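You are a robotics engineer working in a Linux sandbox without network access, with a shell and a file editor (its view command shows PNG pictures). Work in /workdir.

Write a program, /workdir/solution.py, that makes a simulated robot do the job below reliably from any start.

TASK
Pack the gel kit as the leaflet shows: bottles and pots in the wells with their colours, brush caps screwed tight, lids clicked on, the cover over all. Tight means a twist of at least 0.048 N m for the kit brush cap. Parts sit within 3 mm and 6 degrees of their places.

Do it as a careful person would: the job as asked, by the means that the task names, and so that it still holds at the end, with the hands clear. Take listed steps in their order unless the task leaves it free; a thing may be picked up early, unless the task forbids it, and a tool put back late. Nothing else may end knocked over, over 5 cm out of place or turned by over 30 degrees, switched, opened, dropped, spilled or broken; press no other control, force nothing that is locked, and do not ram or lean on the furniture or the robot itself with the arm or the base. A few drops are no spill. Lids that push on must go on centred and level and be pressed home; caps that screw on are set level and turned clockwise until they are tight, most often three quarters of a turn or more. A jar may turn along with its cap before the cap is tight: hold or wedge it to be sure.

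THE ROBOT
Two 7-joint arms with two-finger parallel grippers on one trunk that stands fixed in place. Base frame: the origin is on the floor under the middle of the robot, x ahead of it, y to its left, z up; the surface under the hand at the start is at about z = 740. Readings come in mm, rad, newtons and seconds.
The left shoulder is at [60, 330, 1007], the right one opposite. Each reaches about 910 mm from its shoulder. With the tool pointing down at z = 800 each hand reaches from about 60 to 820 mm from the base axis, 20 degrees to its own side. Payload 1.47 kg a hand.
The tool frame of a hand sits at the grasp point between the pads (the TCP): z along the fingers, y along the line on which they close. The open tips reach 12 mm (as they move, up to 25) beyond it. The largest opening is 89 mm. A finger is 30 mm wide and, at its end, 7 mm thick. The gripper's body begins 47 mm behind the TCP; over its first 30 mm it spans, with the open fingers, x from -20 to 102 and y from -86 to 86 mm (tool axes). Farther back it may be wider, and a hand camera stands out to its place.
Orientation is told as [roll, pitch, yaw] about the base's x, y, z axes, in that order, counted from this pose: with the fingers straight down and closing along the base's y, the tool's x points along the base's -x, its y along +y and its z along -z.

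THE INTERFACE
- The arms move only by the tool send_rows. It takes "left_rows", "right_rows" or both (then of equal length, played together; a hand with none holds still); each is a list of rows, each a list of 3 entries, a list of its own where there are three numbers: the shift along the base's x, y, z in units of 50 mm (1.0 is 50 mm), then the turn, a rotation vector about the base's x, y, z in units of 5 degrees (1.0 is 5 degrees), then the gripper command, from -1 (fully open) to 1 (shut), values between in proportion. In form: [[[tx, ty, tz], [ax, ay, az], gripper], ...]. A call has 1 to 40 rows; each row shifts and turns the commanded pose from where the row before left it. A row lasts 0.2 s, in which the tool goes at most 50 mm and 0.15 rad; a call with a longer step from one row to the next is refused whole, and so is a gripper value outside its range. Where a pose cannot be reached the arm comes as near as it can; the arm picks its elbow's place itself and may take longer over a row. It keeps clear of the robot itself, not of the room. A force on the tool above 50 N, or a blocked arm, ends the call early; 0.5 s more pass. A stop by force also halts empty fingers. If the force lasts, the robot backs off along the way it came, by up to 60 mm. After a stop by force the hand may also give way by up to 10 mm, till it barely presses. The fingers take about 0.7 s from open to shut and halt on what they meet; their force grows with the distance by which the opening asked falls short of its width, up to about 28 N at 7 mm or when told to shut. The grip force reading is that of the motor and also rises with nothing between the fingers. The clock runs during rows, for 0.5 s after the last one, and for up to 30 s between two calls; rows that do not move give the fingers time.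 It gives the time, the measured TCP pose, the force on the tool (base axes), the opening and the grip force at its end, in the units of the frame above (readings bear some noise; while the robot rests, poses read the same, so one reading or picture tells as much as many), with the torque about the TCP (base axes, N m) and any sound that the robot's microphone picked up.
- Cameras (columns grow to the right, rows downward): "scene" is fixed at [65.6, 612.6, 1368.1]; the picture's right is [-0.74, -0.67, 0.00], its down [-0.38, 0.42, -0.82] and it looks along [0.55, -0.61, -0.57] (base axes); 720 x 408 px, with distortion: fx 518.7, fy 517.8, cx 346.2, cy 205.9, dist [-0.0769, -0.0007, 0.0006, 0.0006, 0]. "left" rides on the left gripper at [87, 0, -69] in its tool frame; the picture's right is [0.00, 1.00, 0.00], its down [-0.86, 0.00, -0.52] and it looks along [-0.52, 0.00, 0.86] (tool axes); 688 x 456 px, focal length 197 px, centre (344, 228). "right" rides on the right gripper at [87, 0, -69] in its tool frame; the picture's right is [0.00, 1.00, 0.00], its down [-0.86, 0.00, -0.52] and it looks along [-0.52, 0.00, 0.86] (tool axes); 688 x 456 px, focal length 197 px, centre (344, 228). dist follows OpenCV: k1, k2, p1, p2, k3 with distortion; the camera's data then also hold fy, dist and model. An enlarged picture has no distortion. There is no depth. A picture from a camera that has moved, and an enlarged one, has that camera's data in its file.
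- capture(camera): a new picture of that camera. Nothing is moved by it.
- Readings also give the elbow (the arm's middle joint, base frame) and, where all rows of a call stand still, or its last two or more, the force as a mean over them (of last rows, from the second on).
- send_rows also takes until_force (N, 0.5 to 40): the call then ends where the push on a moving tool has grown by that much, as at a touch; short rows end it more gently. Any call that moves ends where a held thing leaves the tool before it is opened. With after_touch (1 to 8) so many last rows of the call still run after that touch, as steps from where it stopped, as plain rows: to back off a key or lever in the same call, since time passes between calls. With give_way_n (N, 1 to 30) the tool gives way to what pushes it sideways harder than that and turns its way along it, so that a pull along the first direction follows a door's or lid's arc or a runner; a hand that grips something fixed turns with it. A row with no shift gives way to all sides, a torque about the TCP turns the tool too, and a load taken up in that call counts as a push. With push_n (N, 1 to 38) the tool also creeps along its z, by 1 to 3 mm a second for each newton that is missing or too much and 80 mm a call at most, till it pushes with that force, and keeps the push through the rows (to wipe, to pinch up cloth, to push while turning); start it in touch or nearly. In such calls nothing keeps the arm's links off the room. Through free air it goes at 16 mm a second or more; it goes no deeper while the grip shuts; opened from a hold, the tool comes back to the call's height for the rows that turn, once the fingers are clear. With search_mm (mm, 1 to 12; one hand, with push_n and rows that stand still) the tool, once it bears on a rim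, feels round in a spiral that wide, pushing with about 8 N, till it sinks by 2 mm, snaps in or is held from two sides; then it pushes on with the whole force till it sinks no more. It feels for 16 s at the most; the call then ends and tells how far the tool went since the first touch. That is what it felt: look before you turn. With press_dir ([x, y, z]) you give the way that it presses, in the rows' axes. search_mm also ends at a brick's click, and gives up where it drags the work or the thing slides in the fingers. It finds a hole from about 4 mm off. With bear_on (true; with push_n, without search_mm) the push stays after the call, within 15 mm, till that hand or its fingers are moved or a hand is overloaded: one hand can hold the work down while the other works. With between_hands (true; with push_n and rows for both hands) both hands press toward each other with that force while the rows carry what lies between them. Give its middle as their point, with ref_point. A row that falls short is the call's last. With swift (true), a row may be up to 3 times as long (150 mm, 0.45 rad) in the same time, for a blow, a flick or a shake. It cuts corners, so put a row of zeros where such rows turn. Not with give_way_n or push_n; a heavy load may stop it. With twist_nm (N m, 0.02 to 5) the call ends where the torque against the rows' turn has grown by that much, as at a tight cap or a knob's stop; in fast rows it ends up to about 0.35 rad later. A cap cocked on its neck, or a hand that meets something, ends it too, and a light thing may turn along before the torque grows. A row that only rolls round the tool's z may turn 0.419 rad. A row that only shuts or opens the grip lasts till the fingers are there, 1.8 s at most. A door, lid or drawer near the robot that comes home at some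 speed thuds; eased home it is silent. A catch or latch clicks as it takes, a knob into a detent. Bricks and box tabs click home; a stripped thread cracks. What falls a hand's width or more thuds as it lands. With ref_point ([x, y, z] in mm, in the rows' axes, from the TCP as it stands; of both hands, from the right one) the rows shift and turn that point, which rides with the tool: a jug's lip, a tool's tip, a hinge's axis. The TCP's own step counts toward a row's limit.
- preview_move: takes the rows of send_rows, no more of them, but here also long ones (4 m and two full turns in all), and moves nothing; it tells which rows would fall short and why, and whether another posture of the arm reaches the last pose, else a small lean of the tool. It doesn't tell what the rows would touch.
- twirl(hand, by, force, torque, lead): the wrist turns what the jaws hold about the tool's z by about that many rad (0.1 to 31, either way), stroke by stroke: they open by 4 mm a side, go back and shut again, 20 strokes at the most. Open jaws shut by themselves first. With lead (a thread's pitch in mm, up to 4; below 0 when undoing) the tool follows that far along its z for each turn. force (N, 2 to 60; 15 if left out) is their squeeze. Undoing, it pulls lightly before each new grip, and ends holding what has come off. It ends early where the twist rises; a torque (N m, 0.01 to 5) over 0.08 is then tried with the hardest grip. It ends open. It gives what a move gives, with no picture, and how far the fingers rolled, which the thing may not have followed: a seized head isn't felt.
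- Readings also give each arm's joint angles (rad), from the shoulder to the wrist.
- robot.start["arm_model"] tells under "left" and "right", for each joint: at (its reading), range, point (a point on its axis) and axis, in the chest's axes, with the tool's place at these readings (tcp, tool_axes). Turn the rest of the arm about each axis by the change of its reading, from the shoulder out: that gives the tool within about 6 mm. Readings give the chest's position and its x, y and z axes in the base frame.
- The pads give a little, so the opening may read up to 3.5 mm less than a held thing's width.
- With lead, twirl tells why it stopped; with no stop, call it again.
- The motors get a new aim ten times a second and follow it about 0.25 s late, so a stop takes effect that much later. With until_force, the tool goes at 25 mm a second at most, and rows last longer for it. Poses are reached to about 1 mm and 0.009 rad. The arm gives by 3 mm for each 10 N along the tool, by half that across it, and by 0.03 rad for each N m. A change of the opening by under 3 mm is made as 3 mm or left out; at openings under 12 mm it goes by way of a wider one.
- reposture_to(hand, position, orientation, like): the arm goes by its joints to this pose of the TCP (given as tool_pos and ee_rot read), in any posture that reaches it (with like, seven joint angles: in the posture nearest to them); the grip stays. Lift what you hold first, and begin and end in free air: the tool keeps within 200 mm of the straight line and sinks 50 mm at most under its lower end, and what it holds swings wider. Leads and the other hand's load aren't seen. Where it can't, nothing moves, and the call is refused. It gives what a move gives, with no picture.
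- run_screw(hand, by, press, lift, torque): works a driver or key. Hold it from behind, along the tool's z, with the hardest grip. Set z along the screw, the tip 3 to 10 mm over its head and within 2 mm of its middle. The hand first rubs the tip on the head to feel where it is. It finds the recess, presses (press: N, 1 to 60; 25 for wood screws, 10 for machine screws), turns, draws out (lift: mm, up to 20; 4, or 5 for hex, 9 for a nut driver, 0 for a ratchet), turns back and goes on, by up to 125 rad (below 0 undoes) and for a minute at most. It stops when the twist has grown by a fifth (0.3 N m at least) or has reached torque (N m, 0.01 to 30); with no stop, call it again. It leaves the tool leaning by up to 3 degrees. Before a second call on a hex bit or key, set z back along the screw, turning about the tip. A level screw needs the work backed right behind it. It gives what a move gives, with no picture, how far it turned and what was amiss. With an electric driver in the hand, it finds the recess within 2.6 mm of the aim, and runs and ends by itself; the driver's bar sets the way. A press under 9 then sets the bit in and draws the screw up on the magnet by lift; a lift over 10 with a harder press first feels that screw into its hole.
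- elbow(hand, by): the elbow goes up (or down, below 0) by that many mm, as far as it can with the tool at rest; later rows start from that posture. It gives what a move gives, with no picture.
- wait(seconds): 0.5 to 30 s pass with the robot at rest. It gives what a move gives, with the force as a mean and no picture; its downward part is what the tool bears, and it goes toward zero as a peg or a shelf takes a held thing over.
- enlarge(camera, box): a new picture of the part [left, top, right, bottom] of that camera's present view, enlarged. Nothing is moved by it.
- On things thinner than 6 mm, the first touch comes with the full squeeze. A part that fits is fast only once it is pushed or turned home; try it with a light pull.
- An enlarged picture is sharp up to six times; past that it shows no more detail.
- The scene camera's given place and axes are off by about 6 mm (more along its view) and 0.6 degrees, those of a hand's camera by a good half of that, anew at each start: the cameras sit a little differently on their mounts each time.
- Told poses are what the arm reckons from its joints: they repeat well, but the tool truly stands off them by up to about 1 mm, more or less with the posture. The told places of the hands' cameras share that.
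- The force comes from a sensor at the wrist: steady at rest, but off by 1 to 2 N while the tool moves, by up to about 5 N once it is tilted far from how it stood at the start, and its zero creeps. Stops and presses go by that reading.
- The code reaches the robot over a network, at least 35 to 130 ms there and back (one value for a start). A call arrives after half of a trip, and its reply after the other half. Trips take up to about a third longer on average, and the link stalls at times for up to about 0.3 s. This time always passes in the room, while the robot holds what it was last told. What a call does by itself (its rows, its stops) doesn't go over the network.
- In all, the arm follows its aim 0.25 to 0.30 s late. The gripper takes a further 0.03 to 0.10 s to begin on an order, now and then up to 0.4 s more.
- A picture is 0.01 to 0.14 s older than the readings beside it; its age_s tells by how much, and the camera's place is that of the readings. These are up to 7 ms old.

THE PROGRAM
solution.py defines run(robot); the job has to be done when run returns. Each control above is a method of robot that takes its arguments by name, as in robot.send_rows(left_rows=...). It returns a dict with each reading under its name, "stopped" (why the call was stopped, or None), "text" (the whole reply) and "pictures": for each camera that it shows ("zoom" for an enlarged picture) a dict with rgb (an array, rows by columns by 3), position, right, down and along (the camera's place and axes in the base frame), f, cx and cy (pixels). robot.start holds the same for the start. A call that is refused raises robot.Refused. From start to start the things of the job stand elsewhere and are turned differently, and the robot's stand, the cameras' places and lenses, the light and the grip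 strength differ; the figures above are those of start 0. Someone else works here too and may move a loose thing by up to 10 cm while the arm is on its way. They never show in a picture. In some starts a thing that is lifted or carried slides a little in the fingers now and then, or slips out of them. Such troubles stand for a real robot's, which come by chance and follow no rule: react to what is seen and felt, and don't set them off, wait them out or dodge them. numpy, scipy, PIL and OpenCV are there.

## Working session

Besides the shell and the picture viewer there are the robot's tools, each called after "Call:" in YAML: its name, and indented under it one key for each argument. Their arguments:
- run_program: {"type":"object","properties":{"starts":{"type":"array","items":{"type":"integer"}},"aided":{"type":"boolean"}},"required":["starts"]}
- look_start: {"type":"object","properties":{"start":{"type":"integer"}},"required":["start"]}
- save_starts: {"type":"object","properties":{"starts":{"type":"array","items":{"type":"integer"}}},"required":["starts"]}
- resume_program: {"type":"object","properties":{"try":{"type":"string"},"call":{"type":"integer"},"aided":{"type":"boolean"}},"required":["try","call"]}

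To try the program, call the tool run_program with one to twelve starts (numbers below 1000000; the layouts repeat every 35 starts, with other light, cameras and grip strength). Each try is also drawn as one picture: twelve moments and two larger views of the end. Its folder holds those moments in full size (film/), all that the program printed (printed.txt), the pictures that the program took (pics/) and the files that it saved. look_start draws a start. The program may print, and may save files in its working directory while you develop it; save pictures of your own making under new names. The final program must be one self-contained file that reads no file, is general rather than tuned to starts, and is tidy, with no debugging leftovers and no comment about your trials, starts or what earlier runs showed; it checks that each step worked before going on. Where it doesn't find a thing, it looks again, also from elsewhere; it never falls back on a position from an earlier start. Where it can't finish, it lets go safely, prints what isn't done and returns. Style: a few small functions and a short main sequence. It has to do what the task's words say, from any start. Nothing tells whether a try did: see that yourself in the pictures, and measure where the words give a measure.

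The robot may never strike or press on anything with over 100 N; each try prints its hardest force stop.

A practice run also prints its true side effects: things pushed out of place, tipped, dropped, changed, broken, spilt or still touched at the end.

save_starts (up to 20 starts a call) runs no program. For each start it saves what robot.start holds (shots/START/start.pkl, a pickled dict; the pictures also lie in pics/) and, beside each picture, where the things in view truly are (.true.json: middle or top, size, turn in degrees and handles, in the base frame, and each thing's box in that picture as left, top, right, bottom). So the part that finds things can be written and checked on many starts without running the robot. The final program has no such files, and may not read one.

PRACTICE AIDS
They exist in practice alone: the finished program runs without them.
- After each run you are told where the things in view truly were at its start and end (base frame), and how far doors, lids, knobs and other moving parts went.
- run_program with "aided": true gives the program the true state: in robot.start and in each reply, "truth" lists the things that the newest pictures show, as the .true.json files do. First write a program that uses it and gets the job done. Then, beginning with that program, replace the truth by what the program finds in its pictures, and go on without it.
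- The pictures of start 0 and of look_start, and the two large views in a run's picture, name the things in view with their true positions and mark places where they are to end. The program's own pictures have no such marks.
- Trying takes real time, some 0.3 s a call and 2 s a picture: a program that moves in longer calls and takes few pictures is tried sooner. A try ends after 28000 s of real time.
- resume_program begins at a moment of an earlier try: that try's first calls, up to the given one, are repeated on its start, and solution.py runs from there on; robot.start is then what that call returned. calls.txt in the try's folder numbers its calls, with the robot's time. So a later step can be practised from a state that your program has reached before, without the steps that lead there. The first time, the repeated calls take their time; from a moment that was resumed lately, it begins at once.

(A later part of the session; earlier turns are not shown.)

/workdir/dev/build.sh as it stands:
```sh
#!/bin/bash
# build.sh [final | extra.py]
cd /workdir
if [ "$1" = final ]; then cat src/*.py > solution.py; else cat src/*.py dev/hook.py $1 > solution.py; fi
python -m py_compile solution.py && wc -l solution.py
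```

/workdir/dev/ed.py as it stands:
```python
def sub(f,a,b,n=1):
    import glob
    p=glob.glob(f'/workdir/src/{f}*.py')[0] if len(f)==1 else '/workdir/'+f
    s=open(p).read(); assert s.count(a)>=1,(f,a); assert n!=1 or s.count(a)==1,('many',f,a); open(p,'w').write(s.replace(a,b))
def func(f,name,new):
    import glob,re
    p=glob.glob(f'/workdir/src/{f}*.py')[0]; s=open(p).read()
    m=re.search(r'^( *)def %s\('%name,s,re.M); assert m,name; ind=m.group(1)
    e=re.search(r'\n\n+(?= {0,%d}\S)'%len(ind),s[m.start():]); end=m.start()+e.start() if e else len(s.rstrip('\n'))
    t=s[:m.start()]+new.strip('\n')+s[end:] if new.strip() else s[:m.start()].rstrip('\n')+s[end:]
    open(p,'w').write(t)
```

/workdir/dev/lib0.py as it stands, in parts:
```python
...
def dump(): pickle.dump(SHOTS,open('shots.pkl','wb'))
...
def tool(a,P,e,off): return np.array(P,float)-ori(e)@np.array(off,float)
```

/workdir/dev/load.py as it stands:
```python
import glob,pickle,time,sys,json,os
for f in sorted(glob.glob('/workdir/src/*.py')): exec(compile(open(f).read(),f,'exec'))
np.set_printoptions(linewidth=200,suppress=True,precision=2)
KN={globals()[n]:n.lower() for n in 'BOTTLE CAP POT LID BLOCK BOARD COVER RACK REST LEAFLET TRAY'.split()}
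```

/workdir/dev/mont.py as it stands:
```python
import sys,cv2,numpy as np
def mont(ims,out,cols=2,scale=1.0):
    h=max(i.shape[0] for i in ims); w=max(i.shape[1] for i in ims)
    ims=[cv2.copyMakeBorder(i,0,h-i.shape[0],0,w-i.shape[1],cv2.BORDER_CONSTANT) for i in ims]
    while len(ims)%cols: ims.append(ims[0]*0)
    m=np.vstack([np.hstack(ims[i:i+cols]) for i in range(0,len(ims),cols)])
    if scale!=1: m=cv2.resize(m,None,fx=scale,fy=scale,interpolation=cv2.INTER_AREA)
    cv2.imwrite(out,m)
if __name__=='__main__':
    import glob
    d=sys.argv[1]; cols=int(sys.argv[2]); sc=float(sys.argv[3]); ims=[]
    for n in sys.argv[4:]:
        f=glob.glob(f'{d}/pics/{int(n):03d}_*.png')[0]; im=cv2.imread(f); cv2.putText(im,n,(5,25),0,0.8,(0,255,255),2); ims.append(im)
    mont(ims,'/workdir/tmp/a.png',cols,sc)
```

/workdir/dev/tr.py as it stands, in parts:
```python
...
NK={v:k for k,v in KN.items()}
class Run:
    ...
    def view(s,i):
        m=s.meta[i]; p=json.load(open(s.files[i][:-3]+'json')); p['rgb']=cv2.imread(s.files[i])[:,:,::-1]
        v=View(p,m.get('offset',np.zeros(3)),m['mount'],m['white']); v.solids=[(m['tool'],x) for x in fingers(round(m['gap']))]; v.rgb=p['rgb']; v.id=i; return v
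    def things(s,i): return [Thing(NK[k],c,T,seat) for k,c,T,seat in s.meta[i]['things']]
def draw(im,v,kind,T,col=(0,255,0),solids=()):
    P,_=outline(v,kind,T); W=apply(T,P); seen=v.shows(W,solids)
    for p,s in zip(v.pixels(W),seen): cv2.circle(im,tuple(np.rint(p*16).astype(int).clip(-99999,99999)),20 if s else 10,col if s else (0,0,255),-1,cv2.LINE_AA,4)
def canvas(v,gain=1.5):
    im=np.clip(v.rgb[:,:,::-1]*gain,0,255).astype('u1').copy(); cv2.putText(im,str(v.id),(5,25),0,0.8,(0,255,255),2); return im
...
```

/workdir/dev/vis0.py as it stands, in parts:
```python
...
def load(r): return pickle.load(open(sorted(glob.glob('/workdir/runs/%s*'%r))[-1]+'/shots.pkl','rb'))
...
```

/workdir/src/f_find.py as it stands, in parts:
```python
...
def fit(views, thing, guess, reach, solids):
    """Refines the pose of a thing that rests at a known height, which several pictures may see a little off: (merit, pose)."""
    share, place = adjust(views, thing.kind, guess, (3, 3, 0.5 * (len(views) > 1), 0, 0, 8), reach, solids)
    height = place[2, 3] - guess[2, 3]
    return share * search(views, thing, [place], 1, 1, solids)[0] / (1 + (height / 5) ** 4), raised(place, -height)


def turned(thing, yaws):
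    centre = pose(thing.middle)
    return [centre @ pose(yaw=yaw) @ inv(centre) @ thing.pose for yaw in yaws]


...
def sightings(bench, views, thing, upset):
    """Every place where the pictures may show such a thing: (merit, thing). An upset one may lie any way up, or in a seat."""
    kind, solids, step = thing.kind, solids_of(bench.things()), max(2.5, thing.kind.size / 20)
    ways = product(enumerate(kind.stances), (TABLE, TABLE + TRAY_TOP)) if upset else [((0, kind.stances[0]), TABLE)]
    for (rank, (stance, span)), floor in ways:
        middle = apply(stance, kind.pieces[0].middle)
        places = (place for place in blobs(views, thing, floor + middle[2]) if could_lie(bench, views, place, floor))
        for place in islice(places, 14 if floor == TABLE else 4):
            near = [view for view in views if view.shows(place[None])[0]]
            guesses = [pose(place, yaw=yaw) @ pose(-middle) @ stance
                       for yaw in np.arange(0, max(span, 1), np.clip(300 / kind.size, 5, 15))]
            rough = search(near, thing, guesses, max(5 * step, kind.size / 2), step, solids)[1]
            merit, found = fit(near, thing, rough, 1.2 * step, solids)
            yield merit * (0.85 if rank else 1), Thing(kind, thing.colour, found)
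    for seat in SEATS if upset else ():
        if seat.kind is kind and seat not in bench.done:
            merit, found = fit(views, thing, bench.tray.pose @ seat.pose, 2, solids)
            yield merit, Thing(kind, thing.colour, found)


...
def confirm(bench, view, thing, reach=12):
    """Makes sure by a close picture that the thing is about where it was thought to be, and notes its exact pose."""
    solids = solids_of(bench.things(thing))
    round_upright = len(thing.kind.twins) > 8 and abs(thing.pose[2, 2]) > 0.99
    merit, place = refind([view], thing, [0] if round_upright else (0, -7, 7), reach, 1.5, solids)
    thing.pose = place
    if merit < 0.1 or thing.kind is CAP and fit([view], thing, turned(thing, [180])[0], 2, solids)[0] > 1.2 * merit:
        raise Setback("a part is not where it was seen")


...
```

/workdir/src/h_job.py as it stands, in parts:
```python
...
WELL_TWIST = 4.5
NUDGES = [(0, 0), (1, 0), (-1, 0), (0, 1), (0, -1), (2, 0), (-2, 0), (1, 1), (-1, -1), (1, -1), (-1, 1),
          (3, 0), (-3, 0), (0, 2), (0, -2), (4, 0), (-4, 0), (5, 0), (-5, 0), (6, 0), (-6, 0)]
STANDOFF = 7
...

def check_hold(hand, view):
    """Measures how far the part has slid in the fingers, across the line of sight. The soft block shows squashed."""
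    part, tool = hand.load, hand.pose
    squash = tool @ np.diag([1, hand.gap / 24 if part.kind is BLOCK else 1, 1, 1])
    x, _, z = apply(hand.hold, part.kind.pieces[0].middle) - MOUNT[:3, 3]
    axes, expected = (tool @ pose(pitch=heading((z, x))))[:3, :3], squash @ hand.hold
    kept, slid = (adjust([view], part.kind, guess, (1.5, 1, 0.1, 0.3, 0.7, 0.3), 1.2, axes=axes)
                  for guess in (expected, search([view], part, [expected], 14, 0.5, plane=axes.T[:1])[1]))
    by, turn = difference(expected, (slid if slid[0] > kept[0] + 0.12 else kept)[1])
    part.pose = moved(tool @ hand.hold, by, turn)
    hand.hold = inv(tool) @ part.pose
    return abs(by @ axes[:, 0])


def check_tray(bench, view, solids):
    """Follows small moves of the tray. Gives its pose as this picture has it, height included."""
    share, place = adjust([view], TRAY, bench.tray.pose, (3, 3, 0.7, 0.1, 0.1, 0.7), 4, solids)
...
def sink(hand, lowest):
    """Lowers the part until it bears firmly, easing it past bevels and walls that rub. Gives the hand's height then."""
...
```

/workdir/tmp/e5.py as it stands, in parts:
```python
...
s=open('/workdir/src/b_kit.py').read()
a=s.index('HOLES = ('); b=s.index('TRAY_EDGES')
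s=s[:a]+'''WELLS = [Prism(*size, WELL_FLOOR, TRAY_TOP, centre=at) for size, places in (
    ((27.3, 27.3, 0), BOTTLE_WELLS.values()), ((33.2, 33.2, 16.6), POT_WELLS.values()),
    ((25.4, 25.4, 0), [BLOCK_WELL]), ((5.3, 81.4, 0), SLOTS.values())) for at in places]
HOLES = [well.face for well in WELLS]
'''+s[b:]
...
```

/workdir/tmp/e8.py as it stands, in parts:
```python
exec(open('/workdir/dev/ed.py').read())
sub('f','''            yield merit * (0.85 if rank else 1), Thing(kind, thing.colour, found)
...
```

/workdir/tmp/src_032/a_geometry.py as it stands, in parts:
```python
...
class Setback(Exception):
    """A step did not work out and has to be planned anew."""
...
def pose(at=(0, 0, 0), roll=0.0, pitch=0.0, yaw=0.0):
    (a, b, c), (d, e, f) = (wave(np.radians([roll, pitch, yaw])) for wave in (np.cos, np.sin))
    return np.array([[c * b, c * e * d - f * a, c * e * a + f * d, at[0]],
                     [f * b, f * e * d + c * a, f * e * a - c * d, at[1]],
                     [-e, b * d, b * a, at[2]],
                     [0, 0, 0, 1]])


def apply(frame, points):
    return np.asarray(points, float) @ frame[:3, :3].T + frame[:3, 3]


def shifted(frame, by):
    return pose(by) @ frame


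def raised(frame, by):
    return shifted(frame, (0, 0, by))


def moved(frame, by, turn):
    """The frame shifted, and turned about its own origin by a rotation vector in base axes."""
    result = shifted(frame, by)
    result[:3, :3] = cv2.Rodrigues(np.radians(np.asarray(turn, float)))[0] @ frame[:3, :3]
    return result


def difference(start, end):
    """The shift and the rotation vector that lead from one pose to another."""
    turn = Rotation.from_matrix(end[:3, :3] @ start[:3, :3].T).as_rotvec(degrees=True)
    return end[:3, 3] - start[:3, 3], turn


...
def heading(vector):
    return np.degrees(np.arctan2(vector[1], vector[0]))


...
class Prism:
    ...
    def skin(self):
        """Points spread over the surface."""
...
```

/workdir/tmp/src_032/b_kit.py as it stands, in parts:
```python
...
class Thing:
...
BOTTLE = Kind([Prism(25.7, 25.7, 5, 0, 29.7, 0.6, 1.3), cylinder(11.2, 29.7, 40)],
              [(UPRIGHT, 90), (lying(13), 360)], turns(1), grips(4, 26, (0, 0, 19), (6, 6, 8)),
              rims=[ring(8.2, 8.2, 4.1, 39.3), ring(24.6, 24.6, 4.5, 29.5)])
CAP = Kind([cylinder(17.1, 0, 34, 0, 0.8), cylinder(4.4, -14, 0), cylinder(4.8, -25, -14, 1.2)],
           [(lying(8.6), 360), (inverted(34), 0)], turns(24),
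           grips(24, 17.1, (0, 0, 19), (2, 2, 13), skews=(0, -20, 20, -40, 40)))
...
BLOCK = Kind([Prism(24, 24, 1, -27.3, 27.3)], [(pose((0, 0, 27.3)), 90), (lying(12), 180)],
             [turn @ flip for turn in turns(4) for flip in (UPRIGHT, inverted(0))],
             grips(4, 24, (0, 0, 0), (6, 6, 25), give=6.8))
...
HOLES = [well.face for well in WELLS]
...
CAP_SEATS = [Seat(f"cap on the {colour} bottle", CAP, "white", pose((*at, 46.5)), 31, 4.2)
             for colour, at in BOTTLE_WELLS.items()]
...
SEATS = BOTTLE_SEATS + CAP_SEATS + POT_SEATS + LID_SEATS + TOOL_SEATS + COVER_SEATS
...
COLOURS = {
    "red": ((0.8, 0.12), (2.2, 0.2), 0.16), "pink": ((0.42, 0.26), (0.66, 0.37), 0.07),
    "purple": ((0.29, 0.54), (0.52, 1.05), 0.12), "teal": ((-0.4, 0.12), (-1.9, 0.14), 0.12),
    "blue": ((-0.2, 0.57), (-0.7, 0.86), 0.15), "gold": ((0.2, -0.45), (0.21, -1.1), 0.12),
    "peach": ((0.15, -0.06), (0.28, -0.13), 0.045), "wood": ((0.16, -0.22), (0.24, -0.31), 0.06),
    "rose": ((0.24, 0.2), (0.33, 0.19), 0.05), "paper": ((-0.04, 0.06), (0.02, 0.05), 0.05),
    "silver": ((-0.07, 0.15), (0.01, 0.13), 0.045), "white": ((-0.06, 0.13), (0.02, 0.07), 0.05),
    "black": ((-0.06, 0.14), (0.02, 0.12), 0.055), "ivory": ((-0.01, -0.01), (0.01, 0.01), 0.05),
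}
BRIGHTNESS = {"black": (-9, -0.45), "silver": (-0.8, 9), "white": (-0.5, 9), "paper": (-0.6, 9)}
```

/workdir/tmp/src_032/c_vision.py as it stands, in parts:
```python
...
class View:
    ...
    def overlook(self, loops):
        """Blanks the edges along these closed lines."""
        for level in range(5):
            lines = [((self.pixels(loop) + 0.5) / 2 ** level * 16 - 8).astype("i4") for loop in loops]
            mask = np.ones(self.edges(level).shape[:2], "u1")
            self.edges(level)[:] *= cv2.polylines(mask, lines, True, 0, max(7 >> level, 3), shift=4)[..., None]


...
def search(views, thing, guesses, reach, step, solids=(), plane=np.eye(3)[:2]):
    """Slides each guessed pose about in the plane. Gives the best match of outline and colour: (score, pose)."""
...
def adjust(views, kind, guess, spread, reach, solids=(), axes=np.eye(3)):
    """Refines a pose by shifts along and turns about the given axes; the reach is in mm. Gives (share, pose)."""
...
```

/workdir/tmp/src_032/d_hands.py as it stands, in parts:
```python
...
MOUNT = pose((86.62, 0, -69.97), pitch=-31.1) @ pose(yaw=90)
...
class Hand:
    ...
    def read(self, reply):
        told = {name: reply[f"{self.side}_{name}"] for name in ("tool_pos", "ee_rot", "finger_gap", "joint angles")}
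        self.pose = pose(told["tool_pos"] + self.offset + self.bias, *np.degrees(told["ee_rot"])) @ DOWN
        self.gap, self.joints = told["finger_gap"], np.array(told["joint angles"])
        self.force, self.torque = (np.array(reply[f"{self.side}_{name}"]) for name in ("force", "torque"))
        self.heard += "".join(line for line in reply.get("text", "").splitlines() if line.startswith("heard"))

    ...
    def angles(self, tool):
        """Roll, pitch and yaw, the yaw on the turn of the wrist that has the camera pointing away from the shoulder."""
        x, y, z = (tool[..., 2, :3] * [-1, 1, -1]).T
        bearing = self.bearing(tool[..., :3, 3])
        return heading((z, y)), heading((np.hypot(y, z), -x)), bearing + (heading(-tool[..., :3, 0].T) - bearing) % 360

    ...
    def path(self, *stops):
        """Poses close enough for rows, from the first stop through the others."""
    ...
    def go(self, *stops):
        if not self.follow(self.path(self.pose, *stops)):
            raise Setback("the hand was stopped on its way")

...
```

View /workdir/tmp/a.png

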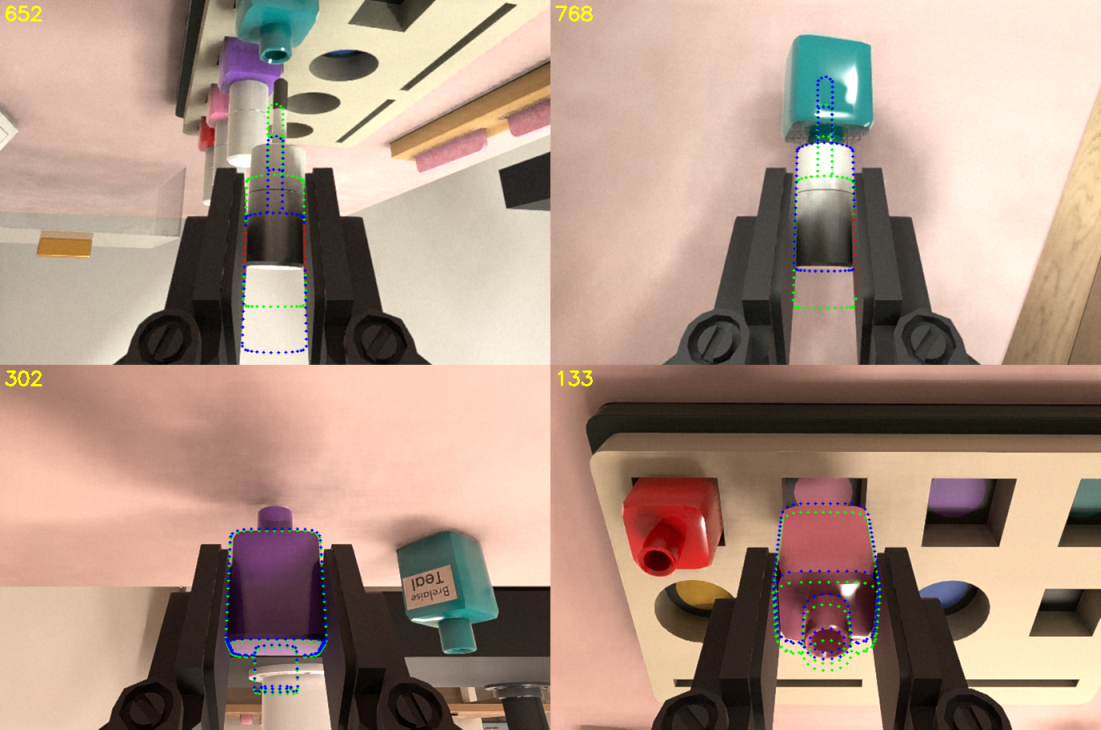

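```bash
cd /workdir; cat > dev/hd2.py <<'EOF'
import sys
args=sys.argv[1:]; sys.argv=['x']
exec(open('/workdir/dev/tr.py').read())
COLOURS['any']=((0,0),(1,1),999)
TN=dict(bottle='bottle',cap='cap',pot='glitter pot',lid='pot lid',block='block',board='board',cover='cover')
rows=[]
for d in sorted(glob.glob('/workdir/runs/'+args[0])):
    try: r=Run(os.path.basename(d))
    except Exception: continue
    for i,m in sorted(r.meta.items()):
        if m['load'] not in args[1:] or not m['truth']: continue
        kind=NK[m['load']]; tool=m['tool']; T=tool@m['hold']
        if not [e for e in r.events if e['views']==[i] and e['kind']==m['load']]: continue
        mid=lambda T: apply(T,(kind.skin.min(0)+kind.skin.max(0))/2)
        c=[t for t in m['truth'] if TN[m['load']] in t['name']]
        if not c: continue
        t=min(c,key=lambda t:norm(mid(T)-t['centre']))
        if norm(mid(T)-t['centre'])>25: continue
        col=t['name'].split()[0] if m['load'] in('bottle','pot') else [s.colour for s in SEATS if s.kind is kind][0]
        v=r.view(i); v.overlook([apply(r.things(i)[0].pose,hole) for hole in HOLES])
        x,_,z=apply(m['hold'],kind.pieces[0].middle)-MOUNT[:3,3]; axes=(tool@pose(pitch=heading((z,x))))[:3,:3]
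        E=tool@np.diag([1,m['gap']/24 if kind is BLOCK else 1,1,1])@m['hold']
        out={}
        for cn in (col,'any'):
            th=Thing(kind,cn,T); far=search([v],th,[E],13,0.5,plane=axes.T[:1]); near=search([v],th,[E],1.5,0.5,plane=axes.T[:1])
            sh=[adjust([v],kind,g,(1.5,1,.1,.3,.7,.3),1.2,axes=axes)[0] for g in (E,far[1])]
            out[cn=='any']=(difference(E,far[1])[0]@axes[:,0],far[0],near[0],*sh)
        rows.append((os.path.basename(d),i,m['load'],(t['centre']-mid(T))@axes,out))
pickle.dump(rows,open('/workdir/tmp/hd2_%s.pkl'%args[1],'wb'))
EOF
(python dev/hd2.py '0[23][0-9]*' cap lid & python dev/hd2.py '03[02]*' bottle pot block board cover; wait); cat > tmp/q.py <<'EOF'
import pickle,numpy as np
rows=pickle.load(open('tmp/hd2_cap.pkl','rb'))+pickle.load(open('tmp/hd2_bottle.pkl','rb')); print(len(rows))
for n,i,k,e,o in rows:
    if abs(e[0])>2.5 or any(abs(o[a][0])>2.2 and o[a][1]>1.15*o[a][2] for a in(0,1)): print(n[:3],n[9:],i,k,'true %.1f %.1f'%(e[0],e[2]),*['| %5.1f x%.2f d%.2f'%(o[a][0],o[a][1]/o[a][2],o[a][4]-o[a][3]) for a in (0,1)])
EOF
python tmp/q.py
```

```text
764
022 11 198 cap true 1.8 -1.4 | -13.0 x1.25 d-0.23 |   0.0 x1.00 d0.00
022 3 481 cap true 2.7 -0.3 |   2.0 x1.15 d0.19 |   2.0 x1.09 d0.19
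022 3 483 cap true 1.2 0.0 |   8.5 x1.17 d-0.34 |   0.0 x1.00 d0.00
023 5 830 cap true 2.0 0.6 |   2.5 x1.96 d0.17 |   2.5 x1.82 d0.17
029 18 262 cap true 1.6 -0.5 | -12.5 x1.30 d-0.18 |   0.5 x1.00 d0.02
029 18 264 cap true 0.9 -0.7 | -12.0 x1.36 d-0.37 |  -0.5 x1.00 d0.03
029 19 334 cap true 0.6 0.2 | -13.0 x1.20 d-0.28 |   0.0 x1.00 d0.00
029 20 192 cap true 0.6 -0.6 | -13.0 x1.17 d-0.31 |   0.0 x1.00 d0.00
029 20 484 cap true -4.6 -5.2 |  -2.0 x1.01 d0.03 |  -1.5 x1.00 d-0.10
029 20 486 cap true -3.3 -5.0 |  -1.5 x1.00 d-0.02 |  -1.5 x1.00 d-0.02
029 20 488 cap true -4.0 -5.0 |  -2.0 x1.17 d-0.07 |  -2.0 x1.16 d-0.07
029 20 600 cap true -4.0 -4.5 |  -3.0 x2.02 d0.19 |  -3.0 x2.02 d0.19
029 20 619 cap true -2.8 -4.8 |  -1.5 x1.00 d0.12 |  -1.5 x1.00 d0.12
029 20 751 cap true -3.0 -5.2 |  -1.0 x1.00 d-0.05 |  -1.0 x1.00 d-0.05
029 20 881 cap true -3.1 -5.2 |  -0.5 x1.00 d-0.02 |  -0.5 x1.00 d-0.02
029 20 1012 cap true -3.2 -5.0 |  -1.0 x1.00 d0.01 |  -1.0 x1.00 d0.01
029 20 1146 cap true -2.7 -6.0 |  -1.0 x1.00 d-0.02 |  -1.0 x1.00 d-0.02
029 20 1148 cap true -2.7 -5.7 |   0.0 x1.00 d0.00 |   0.0 x1.00 d0.00
029 20 1274 cap true -4.4 -5.3 |  -1.5 x1.00 d0.10 |  -1.5 x1.00 d0.10
029 20 1296 cap true -3.8 -5.0 |  -1.5 x1.00 d0.10 |  -1.5 x1.00 d0.10
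029 20 1427 cap true -2.7 -5.4 |  -1.0 x1.00 d0.18 |  -1.0 x1.00 d0.18
029 20 1559 cap true -3.3 -5.4 |  -1.0 x1.00 d-0.03 |  -1.0 x1.00 d-0.03
029 20 1690 cap true -3.3 -4.9 |  -1.5 x1.00 d0.05 |  -1.5 x1.00 d0.05
029 20 1712 cap true -4.5 -5.8 |  -2.0 x1.31 d-0.07 |  -2.0 x1.29 d-0.07
029 20 1714 cap true -4.1 -5.7 |  -1.5 x1.00 d-0.05 |  -1.5 x1.00 d-0.05
029 20 1826 cap true -3.2 -5.5 |  -2.5 x1.79 d0.24 |  -2.5 x1.79 d0.24
029 20 1845 cap true -3.3 -4.5 |  -1.5 x1.00 d0.12 |  -1.5 x1.00 d0.12
029 20 1867 cap true -3.7 -4.5 |  -1.5 x1.00 d-0.10 |  -1.5 x1.00 d-0.10
029 20 1869 cap true -4.2 -4.7 |  -1.5 x1.00 d-0.04 |  -1.5 x1.00 d-0.04
029 20 1871 cap true -4.1 -4.4 |  -1.5 x1.00 d-0.10 |  -1.5 x1.00 d-0.10
029 20 2001 cap true -3.3 -5.6 |  -1.0 x1.00 d-0.08 |  -1.0 x1.00 d-0.08
029 20 2003 cap true -2.7 -5.3 |   0.0 x1.00 d0.00 |   0.0 x1.00 d0.00
029 20 2133 cap true -3.3 -4.5 |  -1.5 x1.00 d-0.10 |  -1.5 x1.00 d-0.10
029 20 2267 cap true -3.8 -5.2 |  -2.0 x1.00 d0.07 |  -1.0 x1.00 d-0.07
029 20 2398 cap true -3.9 -5.3 |  -3.0 x1.12 d0.13 |  -3.0 x1.12 d0.13
029 20 2420 cap true -3.0 -5.0 |  -1.0 x1.00 d0.11 |  -1.0 x1.00 d0.11
029 23 645 lid true 8.7 21.9 |   0.0 x1.00 d0.00 |   0.0 x1.00 d0.00
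029 23 647 lid true 5.8 11.8 |   0.0 x1.00 d0.00 |   0.0 x1.00 d0.00
029 23 649 lid true 4.3 11.2 |   0.0 x1.00 d0.00 |   0.0 x1.00 d0.00
029 23 2104 lid true -2.8 24.1 |   0.5 x1.00 d0.00 |   0.5 x1.00 d0.00
030 20 189 cap true 0.2 -0.8 | -13.0 x1.21 d-0.22 |  -1.0 x1.00 d0.18
030 24 582 lid true 2.5 -2.2 |   0.0 x1.00 d0.00 |   0.0 x1.00 d0.00
032 28 270 cap true 0.4 -0.2 | -13.0 x1.16 d-0.36 |   0.0 x1.00 d0.00
032 28 323 cap true 0.5 0.0 | -13.0 x1.24 d-0.27 |   0.0 x1.00 d0.00
032 31 652 cap true 10.4 1.5 | -11.5 x1.54 d0.03 |  10.0 x1.34 d0.09
032 31 654 cap true 10.5 1.6 |  -3.5 x1.46 d0.03 |  -3.5 x1.38 d0.03
032 31 768 cap true 8.8 2.5 |   9.5 x2.16 d-0.05 |   9.5 x1.57 d-0.05
032 31 1024 cap true -3.9 -6.6 |  -4.0 x1.56 d0.02 |  -4.0 x1.55 d0.02
032 31 1026 cap true -3.7 -7.0 |  -4.5 x1.69 d0.00 |  -4.5 x1.69 d0.00
032 34 250 cap true -0.4 0.9 | -10.5 x1.16 d-0.35 |  -0.5 x1.00 d0.01
030 20 444 pot true -0.6 1.3 |  -5.0 x1.21 d-0.15 |   0.0 x1.00 d0.00
030 20 625 board true -4.5 -0.0 |  -5.0 x1.87 d0.02 |  -5.0 x1.94 d0.02
030 23 556 pot true 0.6 0.5 |  -4.0 x1.71 d-0.08 |   1.5 x1.00 d0.11
030 23 558 pot true -0.5 0.7 |  -4.0 x1.40 d-0.14 |   1.0 x1.00 d0.11
030 23 560 pot true -0.0 0.7 |  -4.0 x1.31 d-0.09 |   1.0 x1.00 d0.17
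030 23 789 board true -0.3 0.5 | -10.0 x1.36 d0.05 | -10.0 x1.53 d0.05
030 24 424 pot true 2.6 -0.4 |   0.0 x1.00 d0.00 |   0.0 x1.00 d0.00
030 24 446 pot true 2.5 -1.3 |   0.0 x1.00 d0.00 |   0.0 x1.00 d0.00
030 24 624 board true 0.6 -0.3 | -13.0 x1.13 d-0.05 | -13.0 x1.28 d-0.05
030 24 670 block true 1.8 -2.3 |  -3.0 x1.44 d-0.16 |  -3.0 x1.05 d-0.16
030 24 672 block true 2.6 -2.7 |  -2.5 x1.01 d0.06 |   0.0 x1.00 d0.00
030 25 676 board true 0.7 0.0 |  -9.5 x1.14 d-0.14 |  -9.5 x1.20 d-0.14
032 28 459 pot true 0.9 0.7 |  -4.0 x1.26 d-0.22 |   1.0 x1.00 d-0.01
032 28 629 board true 0.2 1.1 |  -8.0 x1.80 d-0.21 | -11.0 x2.01 d-0.27
032 30 639 board true -4.2 -0.1 |  -5.0 x1.80 d0.12 |  -5.0 x1.92 d0.12
032 30 641 board true -3.8 0.1 |  -4.5 x1.49 d0.05 |  -4.5 x1.59 d0.05Traceback (most recent call last):
  File "/workdir/tmp/q.py", line 4, in <module>
    if abs(e[0])>2.5 or any(abs(o[a][0])>2.2 and o[a][1]>1.15*o[a][2] for a in(0,1)): print(n[:3],n[9:],i,k,'true %.1f %.1f'%(e[0],e[2]),*['| %5.1f x%.2f d%.2f'%(o[a][0],o[a][1]/o[a][2],o[a][4]-o[a][3]) for a in (0,1)])
                                                                                                                                                                          ~~~~~~~^~~~~~~~
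ZeroDivisionError: float division by zero
```

```bash
cd /workdir; python - <<'EOF'
exec(open('dev/ed.py').read())
sub('b','''"ivory": ((-0.01, -0.01), (0.01, 0.01), 0.05),
''','''"ivory": ((-0.01, -0.01), (0.01, 0.01), 0.05),
    "any": ((0, 0), (1, 1), 999),
''')
func('h','check_hold','''def check_hold(hand, view):
    """Measures how far the part has slid in the fingers, across the line of sight. The soft block shows squashed."""
    part, tool = hand.load, hand.pose
    squash = tool @ np.diag([1, hand.gap / 24 if part.kind is BLOCK else 1, 1, 1])
    x, _, z = apply(hand.hold, part.kind.pieces[0].middle) - MOUNT[:3, 3]
    axes, expected = (tool @ pose(pitch=heading((z, x))))[:3, :3], squash @ hand.hold
    near, far = (search([view], Thing(part.kind, "any"), [expected], reach, 0.5, plane=axes.T[:1])
                 for reach in (1.5, 13))
    kept, slid = (adjust([view], part.kind, guess, (1.5, 1, 0.1, 0.3, 0.7, 0.3), 1.2, axes=axes)
                  for guess in (expected, far[1]))
    has_slid = slid[0] > kept[0] + 0.12 or part.kind is CAP and far[0] > 1.25 * near[0]
    by, turn = difference(expected, (slid if has_slid else kept)[1])
    part.pose = moved(tool @ hand.hold, by, turn)
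    hand.hold = inv(tool) @ part.pose
    return abs(by @ axes[:, 0])
''')
func('h','insert','''def nudge(hand, middle, offset, lift):
    """Lifts the hand and takes it to one side of the middle, the first figure being the way a part can slide in it."""
    above = raised(hand.pose, lift)
    aside = shifted(middle, 1.2 * pose(yaw=hand.angles(middle)[2])[:3, :2] @ offset)
    hand.go(above, raised(aside, above[2, 3] - aside[2, 3]))


def ease_on(hand, seat, seated):
    """With its brush in the bottle a cap may have caught the thread, so it is wiggled but never lifted off."""
    middle = hand.pose
    for offset in NUDGES[:4]:
        nudge(hand, middle, offset, 4)
        if sink(hand, seated - 10) - seated < seat.play:
            return


def insert(hand, seat):
    """Lowers the part into its seat, and tries to the sides where it stops short."""
    top, seated = hand.pose, hand.pose[2, 3] - seat.depth - STANDOFF
    for offset in [None] + NUDGES if seat.depth else [None]:
        if offset:
            nudge(hand, top, offset, min(top[2, 3] - hand.pose[2, 3], 7 if norm(offset) < 2.5 else np.inf))
        short = sink(hand, seated - 10) - seated
        if short < seat.play:
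            return
        if seat in CAP_SEATS and short < BRUSH_IN:
            return ease_on(hand, seat, seated)
        if short > seat.depth + 4.5:
            break
    raise Setback("the part does not go in")
''')
sub('h','NUDGES = [(0, 0), (1, 0),','BRUSH_IN = 18\nNUDGES = [(1, 0),')
EOF
grep -n "inspect\|^deliver ====\|purple bottle (" runs/032_start31/log.txt | sed -n 1,30p | cut -c1-190 | grep -i "inspect"
```

```text
267:inspect [210, 214] purple bottle from (418.5 79.9 753.0) y76.9 t90.0: 0.28 (418.8 80.3 753.0) y76.6 t90.0 | truth purple kit bottle err (0.4 -0.2 -0.0) yaw 76.0 tilt 90
374:inspect [288, 291] purple bottle from (523.4 363.1 753.0) y-16.6 t90.0: 0.21 (551.4 354.8 753.0) y164.1 t90.0 | truth purple kit bottle err (-9.8 3.3 0.0) yaw 74.0 tilt 90
482:inspect [358, 361] purple bottle from (476.6 367.2 740.0) y90.9 t0.0: 0.36 (476.6 370.1 780.7) y-179.9 t178.2
```

```bash
cd /workdir; cat > tmp/q.py <<'EOF'
import sys
sys.argv=['x']
exec(open('/workdir/dev/tr.py').read())
r=Run('032_start31'); e=[e for e in r.events if e.get('inspect') and e['views']==[288,291]][0]
V=[r.view(i) for i in e['views']]+[r.view(295)] if 295 in r.meta else [r.view(i) for i in e['views']]
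print(sorted(i for i in r.meta if 288<=i<305))
th=Thing(BOTTLE,'purple',e['pose']); ims=[canvas(v) for v in V]
for T,col in ((th.pose,(0,0,255)),(turned(th,[180])[0],(0,255,0))):
    for vs in (V[:2],V[:1],V[1:2],V[2:]):
        if vs: m,P=fit(vs,th,T,3,()); print(col,[v.id for v in vs],'%.3f'%m,'%.2f'%adjust(vs,BOTTLE,P,[1e-3]*6,.1)[0],P[:3,3])
    P=fit(V[:2],th,T,3,())[1]
    for im,v in zip(ims,V): draw(im,v,BOTTLE,P,col)
mont(ims,'/workdir/tmp/a.png',3,0.7)
EOF
python tmp/q.py
```

```text
[288, 291, 295, 302]
(0, 0, 255) [288, 291] 0.258 0.55 [551.4  354.76 753.  ]
(0, 0, 255) [288] 0.246 0.58 [550.94 353.83 753.  ]
(0, 0, 255) [291] 0.261 0.61 [551.7  355.59 753.  ]
(0, 0, 255) [295] 0.261 0.64 [552.01 354.88 753.  ]
(0, 255, 0) [288, 291] 0.336 0.66 [523.04 362.95 753.  ]
(0, 255, 0) [288] 0.277 0.59 [522.78 362.17 753.  ]
(0, 255, 0) [291] 0.337 0.73 [523.23 363.61 753.  ]
(0, 255, 0) [295] 0.338 0.67 [523.62 362.99 753.  ]
```

View /workdir/tmp/a.png

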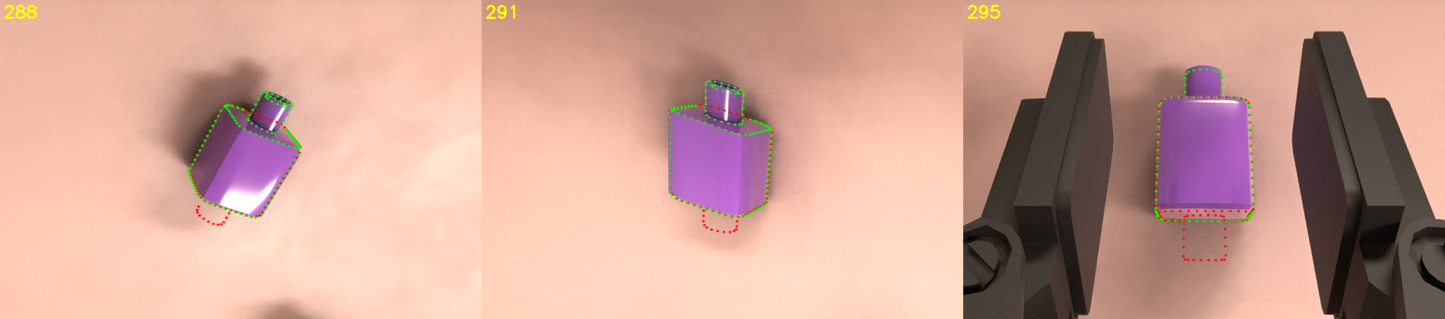

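```bash
cd /workdir; python - <<'EOF'
exec(open('dev/ed.py').read())
sub('f','''            rough = search(near, thing, guesses, max(5 * step, kind.size / 2), step, solids)[1]
            merit, found = fit(near, thing, rough, 1.2 * step, solids)
''','''            rough = replace(thing, pose=search(near, thing, guesses, max(5 * step, kind.size / 2), step, solids)[1])
            merit, found = max((fit(near, thing, guess, 1.2 * step, solids)
                                for guess in turned(rough, (0, 180) if span == 360 else (0,))), key=first)
''')
sub('f','''    if merit < 0.1 or thing.kind is CAP and fit([view], thing, turned(thing, [180])[0], 2, solids)[0] > 1.2 * merit:
''','''    reversed_merit = fit([view], thing, turned(thing, [180])[0], 2, solids)[0] if thing.kind in (CAP, BOTTLE) else 0
    if merit < 0.1 or reversed_merit > 1.2 * merit:
''')
EOF
dev/build.sh
```

```text
1786 solution.py
```

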